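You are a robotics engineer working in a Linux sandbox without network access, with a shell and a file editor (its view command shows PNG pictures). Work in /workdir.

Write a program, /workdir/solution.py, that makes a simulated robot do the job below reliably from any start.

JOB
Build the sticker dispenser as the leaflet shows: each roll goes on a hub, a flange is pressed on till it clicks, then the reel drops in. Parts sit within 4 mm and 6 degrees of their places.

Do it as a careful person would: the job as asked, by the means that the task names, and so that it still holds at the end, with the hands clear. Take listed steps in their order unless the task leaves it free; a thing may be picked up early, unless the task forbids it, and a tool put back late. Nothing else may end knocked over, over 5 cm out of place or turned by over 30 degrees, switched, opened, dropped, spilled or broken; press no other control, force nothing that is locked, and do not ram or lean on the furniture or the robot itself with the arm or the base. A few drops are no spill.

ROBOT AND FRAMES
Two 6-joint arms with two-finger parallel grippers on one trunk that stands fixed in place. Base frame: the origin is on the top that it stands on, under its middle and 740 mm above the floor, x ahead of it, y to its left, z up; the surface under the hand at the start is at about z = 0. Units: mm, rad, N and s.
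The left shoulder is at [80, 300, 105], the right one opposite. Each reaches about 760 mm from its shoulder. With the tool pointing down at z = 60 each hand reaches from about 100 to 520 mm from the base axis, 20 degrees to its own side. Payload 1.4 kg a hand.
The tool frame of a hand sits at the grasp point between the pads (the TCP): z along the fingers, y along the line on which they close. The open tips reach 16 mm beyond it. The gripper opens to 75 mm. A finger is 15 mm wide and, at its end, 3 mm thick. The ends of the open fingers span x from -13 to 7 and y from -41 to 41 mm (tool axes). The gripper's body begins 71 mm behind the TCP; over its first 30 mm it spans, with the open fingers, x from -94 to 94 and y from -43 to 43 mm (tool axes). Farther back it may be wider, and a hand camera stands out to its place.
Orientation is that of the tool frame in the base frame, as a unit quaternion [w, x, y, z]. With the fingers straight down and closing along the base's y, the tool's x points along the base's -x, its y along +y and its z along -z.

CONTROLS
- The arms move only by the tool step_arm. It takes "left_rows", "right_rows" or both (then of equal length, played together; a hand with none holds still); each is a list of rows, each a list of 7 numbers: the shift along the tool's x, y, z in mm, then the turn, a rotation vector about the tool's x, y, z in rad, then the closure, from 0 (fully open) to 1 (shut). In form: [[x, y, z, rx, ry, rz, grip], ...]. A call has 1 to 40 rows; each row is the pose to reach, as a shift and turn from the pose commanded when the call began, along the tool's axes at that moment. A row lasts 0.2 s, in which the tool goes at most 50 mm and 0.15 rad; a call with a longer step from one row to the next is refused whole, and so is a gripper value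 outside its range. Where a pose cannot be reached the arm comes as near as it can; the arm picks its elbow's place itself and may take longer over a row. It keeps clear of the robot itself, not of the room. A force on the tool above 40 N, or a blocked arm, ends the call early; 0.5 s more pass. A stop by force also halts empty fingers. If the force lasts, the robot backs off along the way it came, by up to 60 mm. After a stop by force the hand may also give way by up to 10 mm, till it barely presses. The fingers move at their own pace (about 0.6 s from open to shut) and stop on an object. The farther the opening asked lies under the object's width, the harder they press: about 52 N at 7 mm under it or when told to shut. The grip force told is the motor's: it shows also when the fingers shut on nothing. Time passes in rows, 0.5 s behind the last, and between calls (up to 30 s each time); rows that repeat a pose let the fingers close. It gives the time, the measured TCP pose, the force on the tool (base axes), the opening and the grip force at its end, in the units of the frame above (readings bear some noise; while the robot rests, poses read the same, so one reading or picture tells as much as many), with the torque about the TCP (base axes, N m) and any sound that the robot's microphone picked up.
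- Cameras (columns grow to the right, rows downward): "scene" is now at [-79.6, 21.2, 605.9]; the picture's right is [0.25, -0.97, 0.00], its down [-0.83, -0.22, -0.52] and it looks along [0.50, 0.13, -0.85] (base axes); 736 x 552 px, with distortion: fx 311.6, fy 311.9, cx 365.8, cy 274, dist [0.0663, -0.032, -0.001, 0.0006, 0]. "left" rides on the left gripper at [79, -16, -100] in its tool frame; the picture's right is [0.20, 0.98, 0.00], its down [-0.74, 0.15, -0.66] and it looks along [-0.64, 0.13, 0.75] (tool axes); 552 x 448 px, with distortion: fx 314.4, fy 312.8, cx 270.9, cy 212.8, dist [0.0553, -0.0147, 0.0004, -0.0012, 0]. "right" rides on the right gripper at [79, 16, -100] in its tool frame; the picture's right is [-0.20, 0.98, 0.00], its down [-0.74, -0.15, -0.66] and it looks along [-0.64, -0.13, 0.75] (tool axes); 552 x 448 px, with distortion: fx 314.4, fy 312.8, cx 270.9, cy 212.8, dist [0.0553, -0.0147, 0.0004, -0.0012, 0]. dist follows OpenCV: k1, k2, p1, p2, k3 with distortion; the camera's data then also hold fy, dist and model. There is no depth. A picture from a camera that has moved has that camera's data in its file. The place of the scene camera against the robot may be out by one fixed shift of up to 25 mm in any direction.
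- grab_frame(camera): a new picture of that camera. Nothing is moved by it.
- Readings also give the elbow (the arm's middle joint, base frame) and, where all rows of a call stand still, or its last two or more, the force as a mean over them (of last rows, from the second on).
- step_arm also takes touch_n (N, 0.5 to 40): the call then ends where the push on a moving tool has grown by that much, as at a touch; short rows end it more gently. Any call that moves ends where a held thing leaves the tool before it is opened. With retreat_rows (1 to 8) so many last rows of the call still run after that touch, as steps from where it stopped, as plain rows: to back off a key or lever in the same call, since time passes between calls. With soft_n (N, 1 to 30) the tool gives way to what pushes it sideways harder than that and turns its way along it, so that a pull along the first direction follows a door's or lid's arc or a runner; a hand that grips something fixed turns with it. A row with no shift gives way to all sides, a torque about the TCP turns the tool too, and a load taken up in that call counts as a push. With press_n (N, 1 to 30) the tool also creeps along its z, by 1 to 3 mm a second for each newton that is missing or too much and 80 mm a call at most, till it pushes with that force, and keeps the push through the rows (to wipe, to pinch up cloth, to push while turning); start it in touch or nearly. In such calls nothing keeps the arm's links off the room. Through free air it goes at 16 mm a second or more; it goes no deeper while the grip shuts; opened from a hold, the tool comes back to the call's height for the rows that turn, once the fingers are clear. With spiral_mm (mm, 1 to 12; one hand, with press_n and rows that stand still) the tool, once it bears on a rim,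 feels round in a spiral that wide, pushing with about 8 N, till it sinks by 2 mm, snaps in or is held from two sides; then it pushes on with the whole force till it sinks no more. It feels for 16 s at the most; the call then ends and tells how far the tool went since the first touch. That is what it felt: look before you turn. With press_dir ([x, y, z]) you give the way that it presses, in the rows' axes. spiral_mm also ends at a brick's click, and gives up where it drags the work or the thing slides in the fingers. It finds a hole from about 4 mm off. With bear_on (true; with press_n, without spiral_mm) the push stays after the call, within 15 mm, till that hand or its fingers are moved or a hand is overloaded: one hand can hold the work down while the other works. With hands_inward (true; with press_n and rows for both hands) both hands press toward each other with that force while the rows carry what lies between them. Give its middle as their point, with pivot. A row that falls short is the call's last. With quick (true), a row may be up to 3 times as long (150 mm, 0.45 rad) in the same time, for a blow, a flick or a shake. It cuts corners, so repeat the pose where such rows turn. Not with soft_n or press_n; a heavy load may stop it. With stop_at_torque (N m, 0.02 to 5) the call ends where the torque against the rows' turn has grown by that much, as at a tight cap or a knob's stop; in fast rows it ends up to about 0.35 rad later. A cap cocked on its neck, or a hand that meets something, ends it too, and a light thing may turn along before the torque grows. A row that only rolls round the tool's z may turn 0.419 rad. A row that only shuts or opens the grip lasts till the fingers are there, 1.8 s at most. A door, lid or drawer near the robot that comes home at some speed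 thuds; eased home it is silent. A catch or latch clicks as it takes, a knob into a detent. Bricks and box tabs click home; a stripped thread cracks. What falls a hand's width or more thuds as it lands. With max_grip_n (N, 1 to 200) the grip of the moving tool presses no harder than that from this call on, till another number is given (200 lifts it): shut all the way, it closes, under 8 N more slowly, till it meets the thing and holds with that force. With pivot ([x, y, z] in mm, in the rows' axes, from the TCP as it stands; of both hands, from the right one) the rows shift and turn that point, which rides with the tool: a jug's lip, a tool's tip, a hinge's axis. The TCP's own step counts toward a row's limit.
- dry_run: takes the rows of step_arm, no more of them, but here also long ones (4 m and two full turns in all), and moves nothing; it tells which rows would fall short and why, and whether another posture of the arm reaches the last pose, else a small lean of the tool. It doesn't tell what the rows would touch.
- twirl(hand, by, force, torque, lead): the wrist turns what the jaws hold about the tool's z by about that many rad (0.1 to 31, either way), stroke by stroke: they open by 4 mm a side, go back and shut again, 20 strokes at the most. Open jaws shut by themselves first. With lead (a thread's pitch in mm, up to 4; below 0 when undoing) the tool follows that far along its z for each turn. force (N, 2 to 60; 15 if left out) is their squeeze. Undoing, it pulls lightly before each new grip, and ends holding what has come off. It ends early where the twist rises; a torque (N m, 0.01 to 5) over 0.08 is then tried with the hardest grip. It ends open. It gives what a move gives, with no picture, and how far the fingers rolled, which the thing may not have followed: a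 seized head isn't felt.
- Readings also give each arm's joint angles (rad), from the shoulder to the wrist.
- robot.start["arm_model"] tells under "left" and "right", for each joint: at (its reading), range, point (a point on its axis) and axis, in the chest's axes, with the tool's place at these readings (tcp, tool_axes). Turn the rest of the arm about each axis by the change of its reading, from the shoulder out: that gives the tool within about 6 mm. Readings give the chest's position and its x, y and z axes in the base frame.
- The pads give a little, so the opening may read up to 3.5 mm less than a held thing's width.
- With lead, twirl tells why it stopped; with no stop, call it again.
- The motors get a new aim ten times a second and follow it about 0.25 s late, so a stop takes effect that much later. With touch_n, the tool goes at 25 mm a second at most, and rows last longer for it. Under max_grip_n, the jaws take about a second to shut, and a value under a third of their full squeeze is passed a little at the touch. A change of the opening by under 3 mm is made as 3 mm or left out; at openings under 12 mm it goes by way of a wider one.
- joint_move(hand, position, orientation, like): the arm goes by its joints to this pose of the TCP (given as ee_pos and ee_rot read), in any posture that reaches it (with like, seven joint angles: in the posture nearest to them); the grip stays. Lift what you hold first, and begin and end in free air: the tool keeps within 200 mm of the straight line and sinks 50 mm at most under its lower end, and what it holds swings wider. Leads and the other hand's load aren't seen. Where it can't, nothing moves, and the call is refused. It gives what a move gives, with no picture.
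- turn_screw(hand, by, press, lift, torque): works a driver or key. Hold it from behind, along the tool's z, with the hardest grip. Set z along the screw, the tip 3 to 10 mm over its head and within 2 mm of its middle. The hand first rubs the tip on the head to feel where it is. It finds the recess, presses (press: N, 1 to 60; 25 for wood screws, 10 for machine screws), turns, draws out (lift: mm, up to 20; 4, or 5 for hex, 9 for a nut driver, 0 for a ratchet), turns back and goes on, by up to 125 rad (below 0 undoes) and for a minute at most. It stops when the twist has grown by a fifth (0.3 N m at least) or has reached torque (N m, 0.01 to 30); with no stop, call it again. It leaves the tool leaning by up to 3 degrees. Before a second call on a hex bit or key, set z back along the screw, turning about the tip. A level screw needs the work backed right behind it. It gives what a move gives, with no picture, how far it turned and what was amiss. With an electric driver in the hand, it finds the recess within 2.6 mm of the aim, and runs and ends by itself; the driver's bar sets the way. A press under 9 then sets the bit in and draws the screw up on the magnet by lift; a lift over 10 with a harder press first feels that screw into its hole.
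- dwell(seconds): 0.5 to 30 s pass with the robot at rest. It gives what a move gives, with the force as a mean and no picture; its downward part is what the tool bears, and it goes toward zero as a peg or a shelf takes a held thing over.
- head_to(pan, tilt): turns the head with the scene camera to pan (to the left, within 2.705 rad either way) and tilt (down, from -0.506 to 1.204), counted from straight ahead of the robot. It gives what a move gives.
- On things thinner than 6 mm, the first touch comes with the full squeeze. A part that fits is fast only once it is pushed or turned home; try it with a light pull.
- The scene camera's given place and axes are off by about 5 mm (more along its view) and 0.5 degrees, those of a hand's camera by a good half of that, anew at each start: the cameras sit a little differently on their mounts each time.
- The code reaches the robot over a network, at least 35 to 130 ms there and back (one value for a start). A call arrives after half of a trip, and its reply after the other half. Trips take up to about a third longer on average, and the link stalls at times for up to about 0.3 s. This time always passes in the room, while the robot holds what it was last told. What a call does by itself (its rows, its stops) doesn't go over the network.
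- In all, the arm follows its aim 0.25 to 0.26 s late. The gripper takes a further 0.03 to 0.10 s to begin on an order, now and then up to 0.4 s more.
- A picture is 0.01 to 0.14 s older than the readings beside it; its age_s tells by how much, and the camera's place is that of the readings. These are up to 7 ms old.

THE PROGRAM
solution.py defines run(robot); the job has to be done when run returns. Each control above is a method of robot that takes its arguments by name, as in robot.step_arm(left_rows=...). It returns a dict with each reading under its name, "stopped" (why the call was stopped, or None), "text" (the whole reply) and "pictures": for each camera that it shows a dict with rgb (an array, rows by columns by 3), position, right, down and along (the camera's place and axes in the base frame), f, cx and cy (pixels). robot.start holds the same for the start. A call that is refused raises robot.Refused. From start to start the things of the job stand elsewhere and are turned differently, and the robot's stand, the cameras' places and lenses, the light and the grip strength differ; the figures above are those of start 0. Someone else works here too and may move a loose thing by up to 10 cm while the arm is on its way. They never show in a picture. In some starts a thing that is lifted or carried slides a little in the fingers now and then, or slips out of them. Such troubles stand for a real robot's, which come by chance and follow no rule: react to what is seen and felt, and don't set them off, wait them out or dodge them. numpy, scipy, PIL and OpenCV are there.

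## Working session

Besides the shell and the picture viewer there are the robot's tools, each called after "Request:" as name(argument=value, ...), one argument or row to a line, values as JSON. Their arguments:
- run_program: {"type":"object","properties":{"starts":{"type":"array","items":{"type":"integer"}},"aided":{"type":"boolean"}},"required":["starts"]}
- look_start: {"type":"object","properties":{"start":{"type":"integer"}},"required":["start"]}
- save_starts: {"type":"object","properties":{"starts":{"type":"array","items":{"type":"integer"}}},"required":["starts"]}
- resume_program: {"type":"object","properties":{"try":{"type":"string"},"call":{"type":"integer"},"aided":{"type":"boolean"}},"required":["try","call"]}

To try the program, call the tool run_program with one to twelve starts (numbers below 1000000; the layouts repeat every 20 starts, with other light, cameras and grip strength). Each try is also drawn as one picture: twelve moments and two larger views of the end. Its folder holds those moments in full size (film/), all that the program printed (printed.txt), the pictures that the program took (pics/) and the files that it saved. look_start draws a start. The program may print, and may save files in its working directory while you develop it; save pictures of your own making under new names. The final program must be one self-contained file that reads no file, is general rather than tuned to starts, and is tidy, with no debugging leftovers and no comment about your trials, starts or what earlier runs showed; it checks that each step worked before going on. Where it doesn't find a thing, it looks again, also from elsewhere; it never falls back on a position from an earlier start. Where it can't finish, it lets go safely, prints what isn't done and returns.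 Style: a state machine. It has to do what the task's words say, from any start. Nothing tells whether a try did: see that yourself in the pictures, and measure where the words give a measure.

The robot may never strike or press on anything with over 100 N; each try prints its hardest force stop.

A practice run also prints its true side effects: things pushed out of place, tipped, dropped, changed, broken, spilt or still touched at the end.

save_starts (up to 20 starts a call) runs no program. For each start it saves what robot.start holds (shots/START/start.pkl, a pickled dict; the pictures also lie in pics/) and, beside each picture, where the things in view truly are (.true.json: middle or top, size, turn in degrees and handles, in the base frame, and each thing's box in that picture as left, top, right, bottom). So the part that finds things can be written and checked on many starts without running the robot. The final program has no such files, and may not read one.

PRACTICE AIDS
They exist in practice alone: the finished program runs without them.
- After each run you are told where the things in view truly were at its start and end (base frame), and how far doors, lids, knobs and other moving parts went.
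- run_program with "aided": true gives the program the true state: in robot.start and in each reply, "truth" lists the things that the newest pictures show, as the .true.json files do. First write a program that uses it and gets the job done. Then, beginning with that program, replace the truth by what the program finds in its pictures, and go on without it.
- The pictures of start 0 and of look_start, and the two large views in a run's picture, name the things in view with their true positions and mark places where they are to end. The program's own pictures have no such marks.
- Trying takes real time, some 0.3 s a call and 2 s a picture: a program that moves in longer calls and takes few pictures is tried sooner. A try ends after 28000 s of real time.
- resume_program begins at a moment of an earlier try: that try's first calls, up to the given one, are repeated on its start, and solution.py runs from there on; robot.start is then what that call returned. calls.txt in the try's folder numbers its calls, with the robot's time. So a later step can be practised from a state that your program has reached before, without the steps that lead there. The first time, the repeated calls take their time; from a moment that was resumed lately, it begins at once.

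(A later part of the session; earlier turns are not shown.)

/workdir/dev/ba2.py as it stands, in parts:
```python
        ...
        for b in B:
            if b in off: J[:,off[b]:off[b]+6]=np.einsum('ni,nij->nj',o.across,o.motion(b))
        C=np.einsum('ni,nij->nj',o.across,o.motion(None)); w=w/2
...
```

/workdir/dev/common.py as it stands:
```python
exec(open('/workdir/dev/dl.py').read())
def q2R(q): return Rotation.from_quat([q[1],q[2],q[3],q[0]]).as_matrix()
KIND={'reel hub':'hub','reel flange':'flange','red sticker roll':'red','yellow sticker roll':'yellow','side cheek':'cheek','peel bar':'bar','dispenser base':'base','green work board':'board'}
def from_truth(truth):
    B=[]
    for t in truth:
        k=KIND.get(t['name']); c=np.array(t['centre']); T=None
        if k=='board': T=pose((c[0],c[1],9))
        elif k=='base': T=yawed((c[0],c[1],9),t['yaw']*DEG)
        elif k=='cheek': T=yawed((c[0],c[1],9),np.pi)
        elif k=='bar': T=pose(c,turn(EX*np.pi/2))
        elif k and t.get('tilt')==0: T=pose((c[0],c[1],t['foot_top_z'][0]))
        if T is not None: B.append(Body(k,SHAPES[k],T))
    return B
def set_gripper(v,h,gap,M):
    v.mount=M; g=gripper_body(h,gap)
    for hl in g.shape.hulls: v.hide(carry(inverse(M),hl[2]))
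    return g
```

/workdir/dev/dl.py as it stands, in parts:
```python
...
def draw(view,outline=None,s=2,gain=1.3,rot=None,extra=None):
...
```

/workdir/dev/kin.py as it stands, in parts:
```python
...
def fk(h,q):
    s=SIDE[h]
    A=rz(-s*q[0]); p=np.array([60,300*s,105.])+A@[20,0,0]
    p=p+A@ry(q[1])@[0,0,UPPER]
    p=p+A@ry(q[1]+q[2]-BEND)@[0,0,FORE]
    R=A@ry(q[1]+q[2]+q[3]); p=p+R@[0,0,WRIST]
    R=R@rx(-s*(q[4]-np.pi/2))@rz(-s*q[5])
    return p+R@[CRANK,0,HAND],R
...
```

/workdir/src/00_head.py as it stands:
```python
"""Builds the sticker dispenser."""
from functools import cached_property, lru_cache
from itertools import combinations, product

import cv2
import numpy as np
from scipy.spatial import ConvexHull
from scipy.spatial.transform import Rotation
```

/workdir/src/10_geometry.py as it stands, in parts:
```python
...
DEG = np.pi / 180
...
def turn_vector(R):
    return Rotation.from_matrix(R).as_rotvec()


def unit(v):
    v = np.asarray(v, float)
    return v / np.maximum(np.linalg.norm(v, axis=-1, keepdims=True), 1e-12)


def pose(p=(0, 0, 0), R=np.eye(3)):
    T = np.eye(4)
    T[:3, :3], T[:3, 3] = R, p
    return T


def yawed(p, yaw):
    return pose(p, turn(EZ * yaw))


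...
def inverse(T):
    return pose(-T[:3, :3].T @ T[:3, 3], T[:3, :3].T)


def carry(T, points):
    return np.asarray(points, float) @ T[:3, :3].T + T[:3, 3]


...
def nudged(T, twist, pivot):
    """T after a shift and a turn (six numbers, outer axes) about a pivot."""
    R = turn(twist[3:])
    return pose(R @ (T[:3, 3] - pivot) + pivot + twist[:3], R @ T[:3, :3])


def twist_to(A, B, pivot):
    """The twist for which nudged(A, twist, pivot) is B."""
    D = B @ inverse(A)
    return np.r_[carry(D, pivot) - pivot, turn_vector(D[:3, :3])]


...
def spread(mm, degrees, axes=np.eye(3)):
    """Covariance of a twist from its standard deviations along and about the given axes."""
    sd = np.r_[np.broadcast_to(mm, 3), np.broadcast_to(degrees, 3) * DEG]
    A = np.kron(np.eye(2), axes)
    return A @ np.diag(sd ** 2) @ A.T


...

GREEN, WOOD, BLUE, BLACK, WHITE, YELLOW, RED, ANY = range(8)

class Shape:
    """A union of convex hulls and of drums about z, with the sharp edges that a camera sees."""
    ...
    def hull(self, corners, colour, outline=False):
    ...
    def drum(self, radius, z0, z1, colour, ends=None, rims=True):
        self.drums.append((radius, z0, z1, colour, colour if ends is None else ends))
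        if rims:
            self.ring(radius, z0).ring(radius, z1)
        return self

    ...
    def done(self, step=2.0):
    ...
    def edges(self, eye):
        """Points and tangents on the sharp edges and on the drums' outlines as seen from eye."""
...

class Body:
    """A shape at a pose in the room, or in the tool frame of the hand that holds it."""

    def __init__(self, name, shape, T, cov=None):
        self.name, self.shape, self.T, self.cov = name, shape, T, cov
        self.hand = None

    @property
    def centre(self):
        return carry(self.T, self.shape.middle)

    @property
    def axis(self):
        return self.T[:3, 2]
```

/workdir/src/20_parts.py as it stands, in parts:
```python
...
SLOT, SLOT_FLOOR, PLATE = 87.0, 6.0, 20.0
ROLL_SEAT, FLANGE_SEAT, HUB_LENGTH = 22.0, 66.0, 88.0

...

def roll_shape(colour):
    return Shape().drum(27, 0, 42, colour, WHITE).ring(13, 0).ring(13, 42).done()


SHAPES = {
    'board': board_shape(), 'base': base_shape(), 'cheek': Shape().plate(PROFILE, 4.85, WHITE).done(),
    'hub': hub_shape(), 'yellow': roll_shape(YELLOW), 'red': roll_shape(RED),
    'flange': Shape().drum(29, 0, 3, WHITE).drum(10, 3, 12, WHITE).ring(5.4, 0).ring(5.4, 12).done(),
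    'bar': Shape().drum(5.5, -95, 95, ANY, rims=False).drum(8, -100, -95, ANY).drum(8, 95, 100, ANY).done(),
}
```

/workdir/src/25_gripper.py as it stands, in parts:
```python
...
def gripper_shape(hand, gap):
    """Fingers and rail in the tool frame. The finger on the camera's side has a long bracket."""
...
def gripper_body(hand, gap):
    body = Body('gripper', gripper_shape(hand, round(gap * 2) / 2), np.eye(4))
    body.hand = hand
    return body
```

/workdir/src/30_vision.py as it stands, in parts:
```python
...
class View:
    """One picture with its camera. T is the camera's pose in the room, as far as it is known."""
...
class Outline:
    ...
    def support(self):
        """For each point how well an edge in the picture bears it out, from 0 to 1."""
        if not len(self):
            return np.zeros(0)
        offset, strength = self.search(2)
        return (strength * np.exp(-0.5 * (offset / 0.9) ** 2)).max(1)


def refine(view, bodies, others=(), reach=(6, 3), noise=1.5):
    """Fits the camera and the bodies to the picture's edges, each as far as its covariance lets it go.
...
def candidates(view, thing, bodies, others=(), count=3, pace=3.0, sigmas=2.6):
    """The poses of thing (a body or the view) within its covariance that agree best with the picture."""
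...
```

View /workdir/pics/a.png

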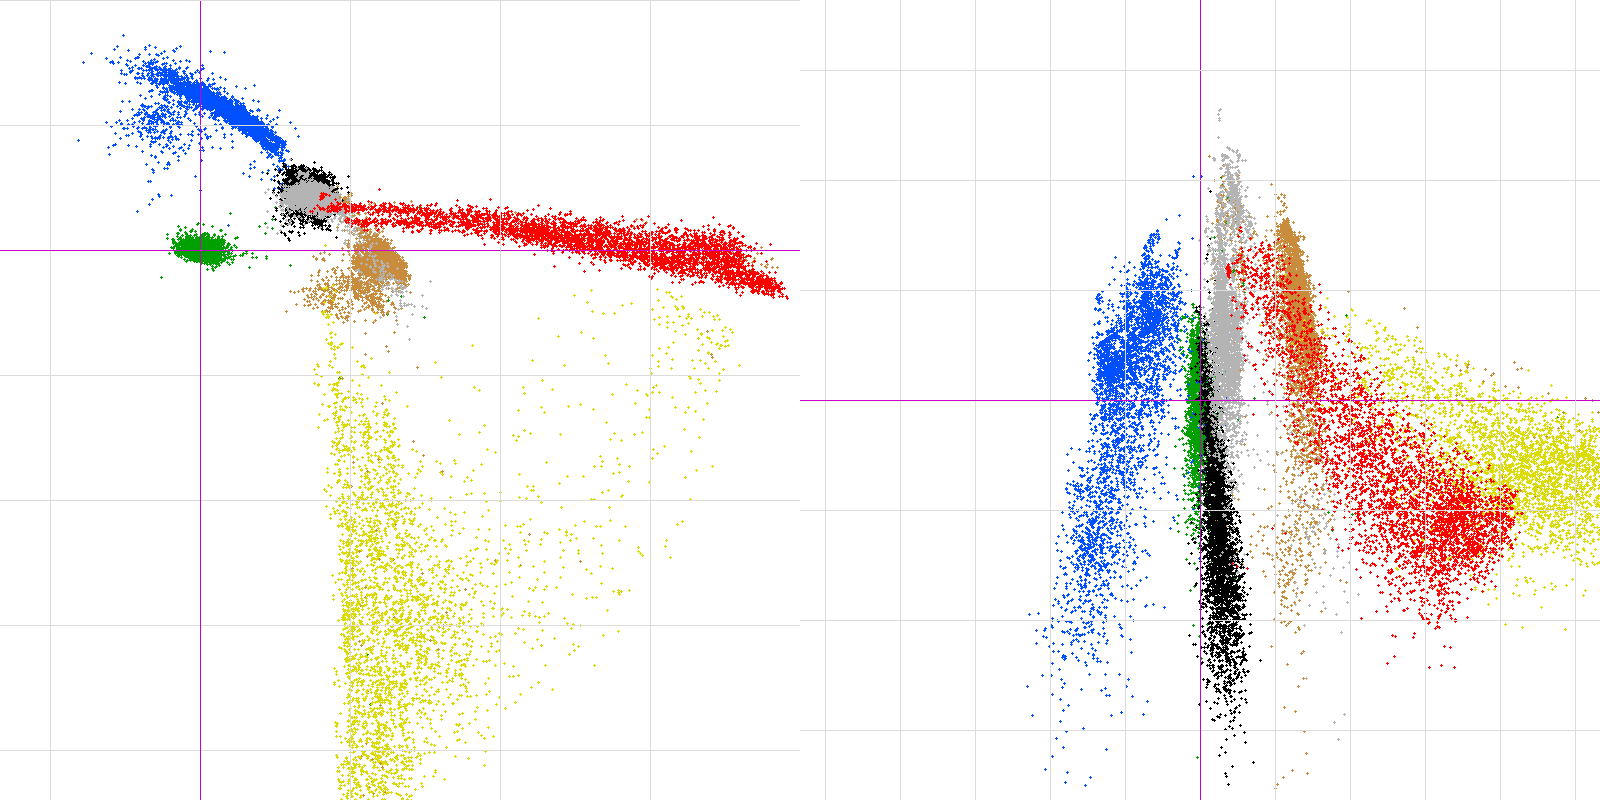

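```bash
cd /workdir; cat > dev/t8.py <<'E'
exec(open('/workdir/dev/common.py').read()); exec(open('/workdir/dev/kin.py').read())
View.colour_maps=property(lambda s: np.zeros((8,)+s.hidden.shape,np.float32))
L=pickle.load(open('runs/007_start11/log.pkl','rb')); MT=pickle.load(open('dev/mounts.pkl','rb')); B=from_truth(L[0][1]['truth'])
print({k:v for k,v in L[0][1]['pictures']['left'].items() if k!='rgb'})
for h in ('left','right'):
    A=[];E=[];F=[];prev=None
    st=L[0][1]; T=pose(st[h+'_ee_pos'],q2R(st[h+'_ee_rot'])); print('start mount',(inverse(T)@View(st['pictures'][h]).T)[:3,3])
    for t,d in L:
        if 'rows' in d: r=d
        if t=='pic' and h in d['pictures']:
            T=pose(r[h+'_ee_pos'],q2R(r[h+'_ee_rot'])); v=View(d['pictures'][h],h); G=v.T; A.append((inverse(T)@v.T)[:3,3])
            F.append(fk(h,np.array(r[h+'_joint angles'])[[0,1,3,4,5,6]])[0]-T[:3,3])
            M=MT[11,h][1]; g=set_gripper(v,h,75,M); Tr=G@inverse(MT[11,h][0]); v.T=Tr@M; v.cov=spread(6,3)
            if prev is None: v.T=candidates(v,v,B,[g])[0]
            else: v.T=prev@v.T
            o,_=refine(v,B,[g],reach=(8,4,3,2)); prev=v.T@inverse(Tr@M)
            E.append(np.r_[twist_to(Tr,v.T@inverse(M),Tr[:3,3])*[1,1,1,57,57,57],o.support().mean()])
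    print(h,'mount',np.mean(A,0),np.std(A,0),'fk',np.mean(F,0),np.std(F,0)); E=np.array(E); print((E-E.mean(0)*[1,1,1,1,1,1,0])[::2].round(2))
E
python3 dev/t8.py
```

```text
{'position': array([321.4, 280.5, 202.8]), 'right': array([-0.2 ,  0.98, -0.  ]), 'down': array([0.75, 0.15, 0.64]), 'along': array([ 0.63,  0.13, -0.77]), 'f': 314.4, 'cx': 270.9, 'cy': 212.8, 'fy': 312.8, 'dist': array([ 0.06, -0.01,  0.  , -0.  ,  0.  ]), 'model': 'radial', 'age_s': 0.036}
start mount [ 78.78 -16.46 -99.56]
left mount [ 78.84 -16.45 -99.77] [0.19 0.19 0.2 ] fk [-0.08 -0.   -0.02] [0.2  0.17 0.23]
[[ 0.05  0.53  0.21  0.02 -0.02  0.1   0.73]
 [ 0.12  0.08 -0.32  0.01 -0.01  0.04  0.74]
 [ 0.09  0.47  0.02  0.01 -0.03  0.06  0.73]
 [-0.15  0.88 -0.08 -0.02 -0.06  0.13  0.74]
 [-0.03  0.35 -0.03 -0.01 -0.    0.08  0.74]
 [-0.34 -1.17 -0.07 -0.07  0.02 -0.1   0.74]
 [ 0.36  1.01  0.14 -0.03  0.02  0.11  0.74]
 [ 0.37  1.32 -0.19  0.06  0.01  0.15  0.73]
 [-0.18 -0.82  0.16  0.04  0.01 -0.12  0.73]
 [-0.04 -0.51  0.02  0.02  0.03 -0.08  0.73]
 [-0.06 -0.74  0.18  0.   -0.   -0.12  0.73]
 [-0.11 -0.32 -0.24  0.   -0.01 -0.05  0.73]
 [-0.38 -0.9   0.16  0.02  0.01 -0.12  0.74]]
start mount [  78.74   16.6  -100.95]
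right mount [  78.67   16.46 -100.85] [0.19 0.2  0.17] fk [-0.04  0.05 -0.  ] [0.24 0.21 0.21]
[[-0.11  0.33 -0.01 -0.02 -0.01  0.05  0.74]
 [ 0.54 -0.47 -0.22  0.    0.02 -0.07  0.73]
 [-0.33  0.29  0.05  0.   -0.02  0.03  0.74]
 [-0.56  1.01  0.15  0.02 -0.04  0.15  0.73]
 [-0.1   0.29 -0.11  0.    0.03  0.06  0.74]
 [ 0.25 -0.37 -0.09  0.04 -0.01 -0.06  0.73]
 [-0.43  0.81  0.1   0.01 -0.03  0.15  0.74]
 [-0.46  0.97  0.23 -0.04  0.01  0.14  0.74]
 [-0.02 -0.68 -0.06  0.01  0.02 -0.09  0.74]
 [ 0.41 -0.41  0.19 -0.02  0.   -0.07  0.74]
 [ 0.26 -0.27 -0.04 -0.01 -0.01 -0.07  0.73]
 [ 0.04 -0.33 -0.2   0.    0.02 -0.08  0.73]
 [ 0.21 -0.12  0.14 -0.03  0.02 -0.05  0.74]]
```

```bash
cd /workdir
python3 - <<'E'
s=open('/workdir/src/10_geometry.py').read()
s=s.replace("GREEN, WOOD, BLUE, BLACK, WHITE, YELLOW, RED, ANY = range(8)","GREEN, WOOD, BLUE, BLACK, WHITE, YELLOW, RED, STEEL, ANY = range(9)")
i=s.index("class Body:")
s=s[:i].rstrip()+'''

    def lowest(self, up):
        """The least height of the shape along a unit direction."""
        level = np.hypot(up[0], up[1])
        return min([(h[2] @ up).min() for h in self.hulls]
                   + [min(z0 * up[2], z1 * up[2]) - r * level for r, z0, z1, *_ in self.drums])


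class Body:
    """A shape at a pose in the room, or in the tool frame of the hand that holds it.

    cov is the covariance of its pose. Its riders are seated on it and move with it.
    """

    def __init__(self, kind, T, cov=None, shape=None):
        self.kind, self.shape, self.T, self.cov = kind, shape or SHAPES[kind], T, cov
        self.held, self.riders = False, []

    @property
    def centre(self):
        return carry(self.T, self.shape.middle)

    @property
    def axis(self):
        return self.T[:3, 2]

    @property
    def group(self):
        return [self] + [body for rider in self.riders for body in rider.group]

    def move(self, T):
        change = T @ inverse(self.T)
        for body in self.group:
            body.T = change @ body.T

    def twin(self, T=None):
        """A copy, riders and all, for trying out another pose."""
        twin = Body(self.kind, self.T, self.cov, self.shape)
        twin.held, twin.riders = self.held, [rider.twin() for rider in self.riders]
        if T is not None:
            twin.move(T)
        return twin

    def lowest(self):
        return min(body.T[2, 3] + body.shape.lowest(body.T[2, :3]) for body in self.group)


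def members(bodies):
    return [member for body in bodies for member in body.group]
'''
open('/workdir/src/10_geometry.py','w').write(s)
s=open('/workdir/src/20_parts.py').read()
s=s.replace("-95, 95, ANY, rims=False).drum(8, -100, -95, ANY).drum(8, 95, 100, ANY).done(),","-95, 95, STEEL, rims=False).drum(8, -100, -95, STEEL).drum(8, 95, 100, STEEL).done(),\n    'leaflet': leaflet_shape(),")
s=s.replace("def roll_shape","""def leaflet_shape():
    \"\"\"A sheet that leans back from its foot, which runs along y.\"\"\"
    corners = [(x + t, y, z) for x, z in ((0, 0), (LEAN, LEAFLET_TOP)) for y in (-210, 210) for t in (0, 3)]
    shape = Shape().hull(corners, WHITE)
    rim = [corners[k] for k in (0, 2, 6, 4)]
    shape.lines += zip(rim, rim[1:] + rim[:1])
    return shape.done(4.0)


def roll_shape""").replace("ROLL_SEAT, FLANGE","LEAN, LEAFLET_TOP = 134.0, 265.0\nROLL_SEAT, FLANGE",1)
open('/workdir/src/20_parts.py','w').write(s)
s=open('/workdir/src/25_gripper.py').read()
s=s.replace("""    body = Body('gripper', gripper_shape(hand, round(gap * 2) / 2), np.eye(4))
    body.hand = hand""","""    body = Body('gripper', np.eye(4), shape=gripper_shape(hand, round(gap * 2) / 2))
    body.held = True""")
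open('/workdir/src/25_gripper.py','w').write(s)
E
cat > src/30_vision.py <<'E'
# ---------------------------------------------------------------- pictures

# Per colour: log R/G, log B/G and log brightness against the board's green; means, then spreads.
TINTS = np.array([[0, 0, 0, .07, .06, .45], [.59, -.07, .35, .08, .09, .45], [.05, .56, 0, .16, .1, .6],
                  [.36, .24, -.6, .07, .07, .38], [.38, .21, .5, .07, .06, .38],
                  [.65, -1.4, -.3, .2, .5, .4], [1.4, .03, -.3, .33, .12, .5]], np.float32)


class View:
    """One picture with its camera. T is the camera's pose in the room, mount its pose on the tool."""

    def __init__(self, picture):
        self.rgb = np.asarray(picture['rgb'])
        self.image = cv2.GaussianBlur(self.rgb.astype(np.float32), (0, 0), 0.7)
        self.size = np.array(self.rgb.shape[1::-1])
        self.focal = np.array([picture['f'], picture.get('fy', picture['f'])], float)
        self.middle = np.array([picture['cx'], picture['cy']], float)
        self.lens = np.array(picture.get('dist', np.zeros(5)), float)
        axes = Rotation.from_matrix(np.c_[picture['right'], picture['down'], picture['along']]).as_matrix()
        self.T, self.cov, self.mount = pose(picture['position'], axes), None, np.eye(4)
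        self.hidden = np.zeros(self.rgb.shape[:2], np.uint8)

    @property
    def centre(self):
        return self.T[:3, 3]

    def move(self, T):
        self.T = T

    def pixels(self, points):
        """Pixels of points in the camera's frame."""
        x = points[..., :2] / np.maximum(points[..., 2:], 1.0)
        r2 = np.minimum((x * x).sum(-1, keepdims=True), 2.2)
        k1, k2, p1, p2, k3 = self.lens
        x = x * (1 + r2 * (k1 + r2 * (k2 + r2 * k3))) + r2 * [p2, p1] + 2 * x * (x @ [p2, p1])[..., None]
        return x * self.focal + self.middle

    def project(self, points):
        return self.pixels(carry(inverse(self.T), points))

    def rays(self, pixels):
        """Unit rays through pixels, in the camera's frame."""
        pixels = np.asarray(pixels, float)
        d = np.ones(pixels.shape[:-1] + (3,))
        d[..., :2] = (pixels - self.middle) / self.focal
        for _ in range(5):
            d[..., :2] += (pixels - self.pixels(d)) / self.focal
        return unit(d)

    def on_level(self, pixels, z):
        """Where the rays through pixels meet the height z."""
        d = self.rays(pixels) @ self.T[:3, :3].T
        return self.centre + d * ((z - self.centre[2]) / np.minimum(d[..., 2:], -1e-3))

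    def relative(self, body):
        """A body's pose in the camera's frame."""
        return inverse(self.mount if body.held else self.T) @ body.T

    def inside(self, pixels, border=3):
        return ((pixels > border) & (pixels < self.size - 1 - border)).all(-1)

    def shows(self, pixels):
        """Which pixels are in the picture and not covered by the robot."""
        x, y = np.moveaxis(np.clip(pixels, 0, self.size - 1).round().astype(int), -1, 0)
        return self.inside(pixels) & (self.hidden[y, x] == 0)

    def sample(self, image, pixels):
        shape = pixels.shape[:-1]
        flat = pixels.reshape(shape[0], -1, 2).astype(np.float32)
        values = cv2.remap(image, flat, None, cv2.INTER_LINEAR, borderMode=cv2.BORDER_REPLICATE)
        return values.reshape(shape + image.shape[2:])

    def hide(self, corners, margin=3):
        """Takes what lies behind these points (camera frame) out of account."""
        corners = corners[corners[:, 2] > 15]
        if len(corners) > 2:
            outline = cv2.convexHull(np.clip(self.pixels(corners), -3000, 3000).round().astype(np.int32))
            cv2.fillConvexPoly(self.hidden, outline, 1)
            cv2.polylines(self.hidden, [outline], True, 1, 2 * margin + 1)

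    @cached_property
    def edge_maps(self):
        """How much each pixel looks like an edge, for eight directions."""
        gx, gy = cv2.Sobel(self.image, -1, 1, 0) / 4, cv2.Sobel(self.image, -1, 0, 1) / 4
        gx, gy = gx - 0.45 * gx.mean(2, keepdims=True), gy - 0.45 * gy.mean(2, keepdims=True)
        xx, xy, yy = (cv2.GaussianBlur((a * b).sum(2), (0, 0), 0.8) for a, b in ((gx, gx), (gx, gy), (gy, gy)))
        scale = (xx + yy) + (4 + 0.06 * cv2.blur(self.image.mean(2), (5, 5))) ** 2
        maps = []
        for a in np.arange(8) * np.pi / 4:
            m = np.maximum(((xx - yy) * np.float32(np.cos(a)) + 2 * xy * np.float32(np.sin(a))) / scale, 0) ** 2
            m = cv2.GaussianBlur(m, (0, 0), 1.0)
            maps.append(m - 0.7 * cv2.blur(m, (15, 15)))
        return np.array(maps)

    @cached_property
    def colour_maps(self):
        """For each colour how well each pixel goes with it, from 0 to 1."""
        red, green, blue = np.log(np.moveaxis(self.image, 2, 0) + 8)
        tint = np.array([red - green, blue - green, (red + green + blue) / 3])
        board = np.array([-0.38, -0.29, 4.4], np.float32)
        greens = (abs(tint[0] - board[0]) < 0.15) & (abs(tint[1] - board[1]) < 0.13)
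        if greens.sum() > 1500:
            board = np.median(tint[:, greens], axis=1)
        tint -= board[:, None, None]
        odds = np.array([(1 + (((tint - t[:3, None, None]) / t[3:, None, None]) ** 2).sum(0) / 8) ** -5.5
                         / np.prod(t[3:]) for t in TINTS])
        maps = odds / (odds.sum(0) + 0.05)
        grey = maps[BLACK] + maps[WHITE]
        maps[BLACK], maps[WHITE] = grey * np.clip(0.6 - 2 * tint[2], 0, 1), grey * np.clip(0.9 + 2 * tint[2], 0, 1)
        maps[YELLOW] += 0.5 * maps[RED] * (cv2.blur(maps[YELLOW], (21, 21)) > 0.1)
        maps[RED] *= cv2.blur(maps[YELLOW], (21, 21)) < 0.1
        return np.concatenate([maps, [grey, np.full_like(grey, 0.4)]])

    def colour_fit(self, pixels, colours):
        x, y = np.clip(pixels, 0, self.size - 1).round().astype(int).T
        return self.colour_maps[colours, y, x]

    def cast(self, rays, bodies, shrink=0.0):
        """Distance, colour and number of the first body on each ray."""
        far, colour, which = np.full(len(rays), np.inf), np.full(len(rays), ANY), np.full(len(rays), -1)
        for k, body in enumerate(bodies):
            T = inverse(self.relative(body))
            t, shade = body.shape.cast(T[:3, 3], rays @ T[:3, :3].T, shrink)
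            better = t < far
            far[better], colour[better], which[better] = t[better], shade[better], k
        return far, colour, which

    def mesh(self, body, cells, more=0.0):
        """A square of pixels over a body, and their spacing."""
        middle = carry(self.relative(body), body.shape.middle)
        corners = carry(self.relative(body), list(product(*zip(body.shape.lo, body.shape.hi))))
        at = self.pixels(middle)
        half = min(np.abs(self.pixels(corners) - at).max(), 400)
        step = 2 * half / cells
        count = cells // 2 + int(more * self.focal[0] / max(middle[2], 50) / step)
        line = np.arange(-count, count + 1) * step
        return at + np.stack(np.meshgrid(line, line), 2), step


class Outline:
    """Points on the edges of some bodies that a view should show, about a given number of pixels apart."""

    def __init__(self, view, bodies, others=(), spacing=4.0):
        self.view, self.bodies, self.spacing = view, members(bodies), spacing
        parts = []
        for k, body in enumerate(self.bodies):
            T = view.relative(body)
            points, tangents = body.shape.edges(inverse(T)[:3, 3])
            X = carry(T, points)
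            at = view.pixels(X)
            pace = np.linalg.norm(view.pixels(X + tangents @ T[:3, :3].T * body.shape.step) - at, axis=1)
            keep = np.diff(np.floor(np.cumsum(np.minimum(pace / spacing, 1)) + 1e-6), prepend=0) > 0
            keep &= (X[:, 2] > 30) & (pace * X[:, 2] > 0.2 * body.shape.step * view.focal[0])
            keep &= view.inside(at) if body.held else view.shows(at)
            parts.append(np.c_[points, tangents, X, np.full(len(X), k)][keep])
        parts = np.vstack(parts)
        self.solids = self.bodies + [body for body in members(others) if body not in self.bodies]
        X = parts[:, 6:9]
        parts = parts[view.cast(unit(X), self.solids, 0.25)[0] > np.linalg.norm(X, axis=1) - 1.0]
        self.points, self.tangents, self.owner = parts[:, :3], parts[:, 3:6], parts[:, 9].astype(int)
        self.place()

    def __len__(self):
        return len(self.points)

    def place(self):
        """Projects the points anew, after the bodies or the camera have been moved."""
        T = np.array([self.view.relative(body) for body in self.bodies])[self.owner]
        self.X = np.einsum('nij,nj->ni', T[:, :3, :3], self.points) + T[:, :3, 3]
        self.at = self.view.pixels(self.X)
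        ahead = self.view.pixels(self.X + 0.2 * np.einsum('nij,nj->ni', T[:, :3, :3], self.tangents))
        self.along = unit(ahead - self.at)
        self.across = self.along[:, ::-1] * [-1, 1]
        self.slope = np.stack([self.view.pixels(self.X + 0.1 * e) - self.at for e in np.eye(3)], 2) * 10

    def of(self, bodies):
        """Which points belong to these bodies."""
        return np.array([body in bodies for body in self.bodies])[self.owner]

    def motion(self, thing):
        """Pixel shifts (points by 2 by 6) for a twist of a body or of the camera about its centre."""
        view = self.view
        if thing is view:
            frame, lever = view.T, self.X
            slope = -self.slope * self.of([body for body in self.bodies if not body.held])[:, None, None]
        else:
            frame, lever = view.mount if thing.held else view.T, self.X - carry(view.relative(thing), thing.shape.middle)
            slope = self.slope * self.of(thing.group)[:, None, None]
        return np.concatenate([slope @ frame[:3, :3].T, np.cross(lever[:, None], slope) @ frame[:3, :3].T], 2)

    def flanks(self, away=2.5):
        """The pixels on both sides of each point, and the colours due there."""
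        pixels = np.vstack([self.at + away * self.across, self.at - away * self.across])
        return pixels, self.view.cast(self.view.rays(pixels), self.solids)[1]

    def search(self, reach):
        """Looks across each point for edges: their offsets in pixels and strengths from 0 to 1."""
        steps = np.arange(-reach - 2, reach + 2.1)
        line = self.at[:, None] + steps[:, None] * self.across[:, None]
        rows = np.stack([self.view.sample(self.view.image, line + s * self.along[:, None]) for s in (-1.5, 0, 1.5)])
        profile = rows.mean(0)
        slope = profile[:, 2:] - profile[:, :-2]
        slope -= 0.45 * slope.mean(2, keepdims=True)
        size = np.linalg.norm(slope, axis=2)
        a, b, c = size[:, :-2], size[:, 1:-1], size[:, 2:]
        offset = steps[2:-2] + np.clip(0.5 * (c - a) / np.maximum(2 * b - a - c, 1e-6), -0.5, 0.5)
        floor = 2.5 + 0.045 * profile[:, 2:-2].mean(2) + 0.6 * np.linalg.norm(rows[2] - rows[0], axis=2)[:, 2:-2]
        strength = np.where((b >= a) & (b > c), b ** 2 / (b ** 2 + floor ** 2), 0)
        return offset, strength

    def support(self):
        """For each point how well an edge in the picture bears it out, from 0 to 1."""
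        if not len(self):
            return np.zeros(0)
        offset, strength = self.search(2)
        return (strength * np.exp(-0.5 * (offset / 0.9) ** 2)).max(1)


def refine(view, bodies, free, others=(), reach=(6, 3), noise=1.5):
    """Fits things to the edges of the bodies in the picture.

    free maps the things that may move (bodies, the view) to where they were expected; their
    covariances say how far they may go from there. Returns the outline and the covariances left.
    """
    prior = block_diag(*[np.linalg.inv(thing.cov) for thing in free])
    gone = np.concatenate([twist_to(home, thing.T, thing.centre) for thing, home in free.items()])
    normal = prior
    for far in reach:
        outline = Outline(view, bodies, others)
        for _ in range(2 if len(outline) else 0):
            J = np.hstack([np.einsum('ni,nij->nj', outline.across, outline.motion(thing)) for thing in free])
            offset, strength = outline.search(far)
            step = np.zeros(len(prior))
            for width in np.geomspace(far * 0.6, max(0.7, far * 0.2), 5):
                vote = strength ** 2 * np.exp(-0.5 * ((offset - (J @ step)[:, None]) / width) ** 2)
                best = np.arange(len(J)), vote.argmax(1)
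                weight = vote[best] / (vote.sum(1) + 0.15) / (noise * max(1, width)) ** 2
                normal = prior + (J.T * weight) @ J
                step = np.linalg.solve(normal, J.T @ (weight * offset[best]) - prior @ gone)
            gone += step
            for thing, twist in zip(free, step.reshape(-1, 6)):
                thing.move(nudged(thing.T, twist, thing.centre))
            outline.place()
    left = np.linalg.inv(normal)
    return outline, {thing: left[6 * k:6 * k + 6, 6 * k:6 * k + 6] for k, thing in enumerate(free)}


def candidates(view, thing, bodies, others=(), count=3, pace=3.0, sigmas=2.6):
    """The poses of thing (a body or the view) within its covariance that agree best with the picture."""
    outline = Outline(view, bodies, others, spacing=5.0)
    if len(outline) < 8:
        return [thing.T]
    root = np.linalg.cholesky(thing.cov)
    moves = outline.motion(thing) @ root
    power, ways = np.linalg.eigh(np.einsum('nij,nik->jk', moves, moves) / len(outline))
    extent = np.sqrt(np.maximum(power, 1e-9)) * sigmas
    while np.prod(2 * (extent / pace + 0.4).astype(int) + 1) > 60000:
        pace *= 1.15
    if extent.max() < pace:
        return [thing.T]
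    grid = np.array(np.meshgrid(*[np.arange(-int(e / pace + 0.4), int(e / pace + 0.4) + 1) * pace / e * sigmas
                                  for e in extent])).reshape(6, -1).T
    grid = grid[(grid ** 2).sum(1) < (1.25 * sigmas) ** 2].astype(np.float32)
    some = np.unique(np.linspace(0, len(outline) - 1, 260).astype(int))
    moves = (moves @ ways)[some].astype(np.float32)
    direction = np.round(np.arctan2(*outline.across.T[::-1]) / (np.pi / 8)).astype(int) % 8
    pixels, colour = outline.flanks(1 + pace / 2)
    both = np.r_[some, some + len(outline)]
    layers = np.concatenate([view.edge_maps, 0.3 * view.colour_maps - 0.12])
    if not bodies[0].held:
        layers = layers * (view.hidden == 0)
    layers = np.array([cv2.GaussianBlur(np.pad(m, 1), (0, 0), pace / 4) for m in layers])
    layers[:, [0, -1]] = layers[:, :, [0, -1]] = 0
    layer = np.r_[direction[some], 8 + colour[both]] * layers[0].size
    start = (np.vstack([outline.at[some], pixels[both]]) + 1.5).astype(np.float32)
    score = -0.002 * len(some) * (grid ** 2).sum(1)
    for k in range(0, len(grid), 2000):
        x, y = (np.clip(start[:, i] + np.tile(grid[k:k + 2000] @ moves[:, i].T, 3), 0, view.size[i] + 1)
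                .astype(np.int32) for i in (0, 1))
        score[k:k + 2000] += layers.ravel()[layer + y * layers.shape[2] + x].sum(1)
    found = []
    while len(found) < count and np.isfinite(score.max()):
        best = grid[score.argmax()]
        found.append(nudged(thing.T, root @ ways @ best, thing.centre))
        score[np.linalg.norm((grid - best) * extent / sigmas, axis=1) < 1.9 * pace] = -np.inf
    return found


class Match:
    """How well a picture bears out a body at its pose: by edges, by colour and in all."""

    def __init__(self, view, body, others):
        self.body, self.T, self.cov = body, body.T, body.cov
        outline = Outline(view, [body], others, spacing=3.0)
        support = outline.support()
        pixels, step = view.mesh(body, 30)
        pixels = pixels.reshape(-1, 2)
        rays = view.rays(pixels)
        whole = np.isfinite(view.cast(rays, body.group)[0])
        _, colour, which = view.cast(rays[whole], outline.solids)
        mine = (which < len(outline.bodies)) & (view.inside if body.held else view.shows)(pixels[whole])
        fit = view.colour_fit(pixels[whole][mine], colour[mine])
        self.seen = mine.sum() / max(whole.sum(), 1) * (len(support) >= 8)
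        self.edges, self.colour = support.sum() / max(len(support), 1), fit.sum() / max(len(fit), 1)
        self.score = (support - 0.25).sum() * 3 / (30 * step) + (fit - 0.4).sum() / 200

    @property
    def good(self):
        return self.seen > 0.25 and self.edges > 0.33 and self.colour > 0.45 and self.edges + self.colour > 1.05


def fit(view, body, others, starts=None, reach=(6, 3)):
    """The best match for a body near its pose, or near one of some other poses. The body stays as it is."""
    matches, others = [], [other for other in others if other is not body]
    for T in starts or candidates(view, body, [body], others):
        twin = body.twin(T)
        twin.cov = refine(view, [twin], {twin: T if starts else body.T}, others, reach)[1][twin]
        matches.append(Match(view, twin, others))
    return max(matches, key=lambda match: match.score)
E
sed -i 's/^from scipy.spatial import ConvexHull/from scipy.linalg import block_diag\nfrom scipy.spatial import ConvexHull/' src/00_head.py
sed -i 's/Body(k,SHAPES\[k\],T)/Body(k,T)/' dev/common.py
cat > dev/t9.py <<'E'
exec(open('/workdir/dev/common.py').read())
ims=[]
for s in range(20):
    f=glob.glob(f'shots/{s}/pics/*scene.png')[0]; st=pickle.load(open(f'shots/{s}/start.pkl','rb'))
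    tr=json.load(open(f[:-4]+'.true.json'))['things']; B=from_truth(tr); v=View(st['pictures']['scene']); home=v.T; v.cov=spread(8,.5)
    v.T=candidates(v,v,B)[0]; o,_=refine(v,B,{v:home})
    t=[t for t in tr if 'leaflet' in t['name']]
    if not t: continue
    t=t[0]; T=yawed(t['centre'][:2]+[0],(t['yaw']+90)*DEG)@pose((-96,0,0)); b=Body('leaflet',T,spread(5,(.3,5,1)))
    m=fit(v,b,B,reach=(10,6,3)); print(s,(inverse(T)@m.T)[:3,3],turn_vector((inverse(T)@m.T)[:3,:3])/DEG,m.edges,m.colour)
    if s in (0,1,6,13):
        ims.append(draw(v,Outline(v,[m.body],B),s=1)); c=v.colour_maps; ims.append((np.tensordot(c[:7],np.array([(0,160,0),(60,140,200),(255,80,0),(90,0,90),(255,255,255),(0,220,220),(0,0,255)]),(0,0))).clip(0,255).astype(np.uint8))
grid(ims,2,'pics/a.png')
E
python3 dev/t9.py
```

```text
0 [ 0.41 -2.07  4.87] [-0.38  2.23  0.43] 0.6670780221201128 0.86143357
1 [-1.12 -0.05  6.71] [-0.34 -0.93  0.27] 0.6650181292901929 0.7642443
2 [3.29 0.62 0.41] [-0.07  0.91 -0.27] 0.6354366001642281 0.7131696
4 [-8.37 -1.02 13.99] [-0.19  4.12 -0.54] 0.6688143958037888 0.8356891
5 [-5.26  0.69 11.12] [-0.16  4.14 -0.36] 0.8329559129541976 0.83775884
6 [-3.54 -0.08 10.42] [-0.16  3.94 -0.13] 0.7553324925721334 0.6716796
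7 [-3.5  -0.37 10.01] [-0.19  3.23 -0.07] 0.6724851112781087 0.79525185
8 [-5.95 -0.39 11.3 ] [-0.2   4.51 -0.22] 0.8013997337722838 0.79324275
9 [-6.85  0.7  12.69] [-0.13  5.03 -0.53] 0.7677946350728997 0.83550125
10 [-6.66  0.7  12.69] [-0.06  4.92 -0.47] 0.735296353064191 0.8522351
11 [ 0.77 -0.64  3.12] [-0.22  2.    0.26] 0.7472769064676701 0.8429766
12 [-5.81  0.28 11.72] [0.02 4.04 0.05] 0.7144911628939151 0.8533364
14 [ 3.96 -1.92  1.61] [-0.27  0.44  0.33] 0.6114670884733477 0.8406276
15 [-6.16 -0.33 12.15] [-0.2   4.42 -0.27] 0.7845975237573886 0.85288167
17 [-5.6   0.79 11.25] [-0.24  4.25 -0.8 ] 0.7710977519926157 0.85095316
18 [-3.51 -0.32  9.96] [-0.03  3.61  0.05] 0.8518274505996659 0.8195403
19 [-6.64 -0.24 13.45] [-0.24  4.46 -0.14] 0.7244687132472702 0.8180488
```

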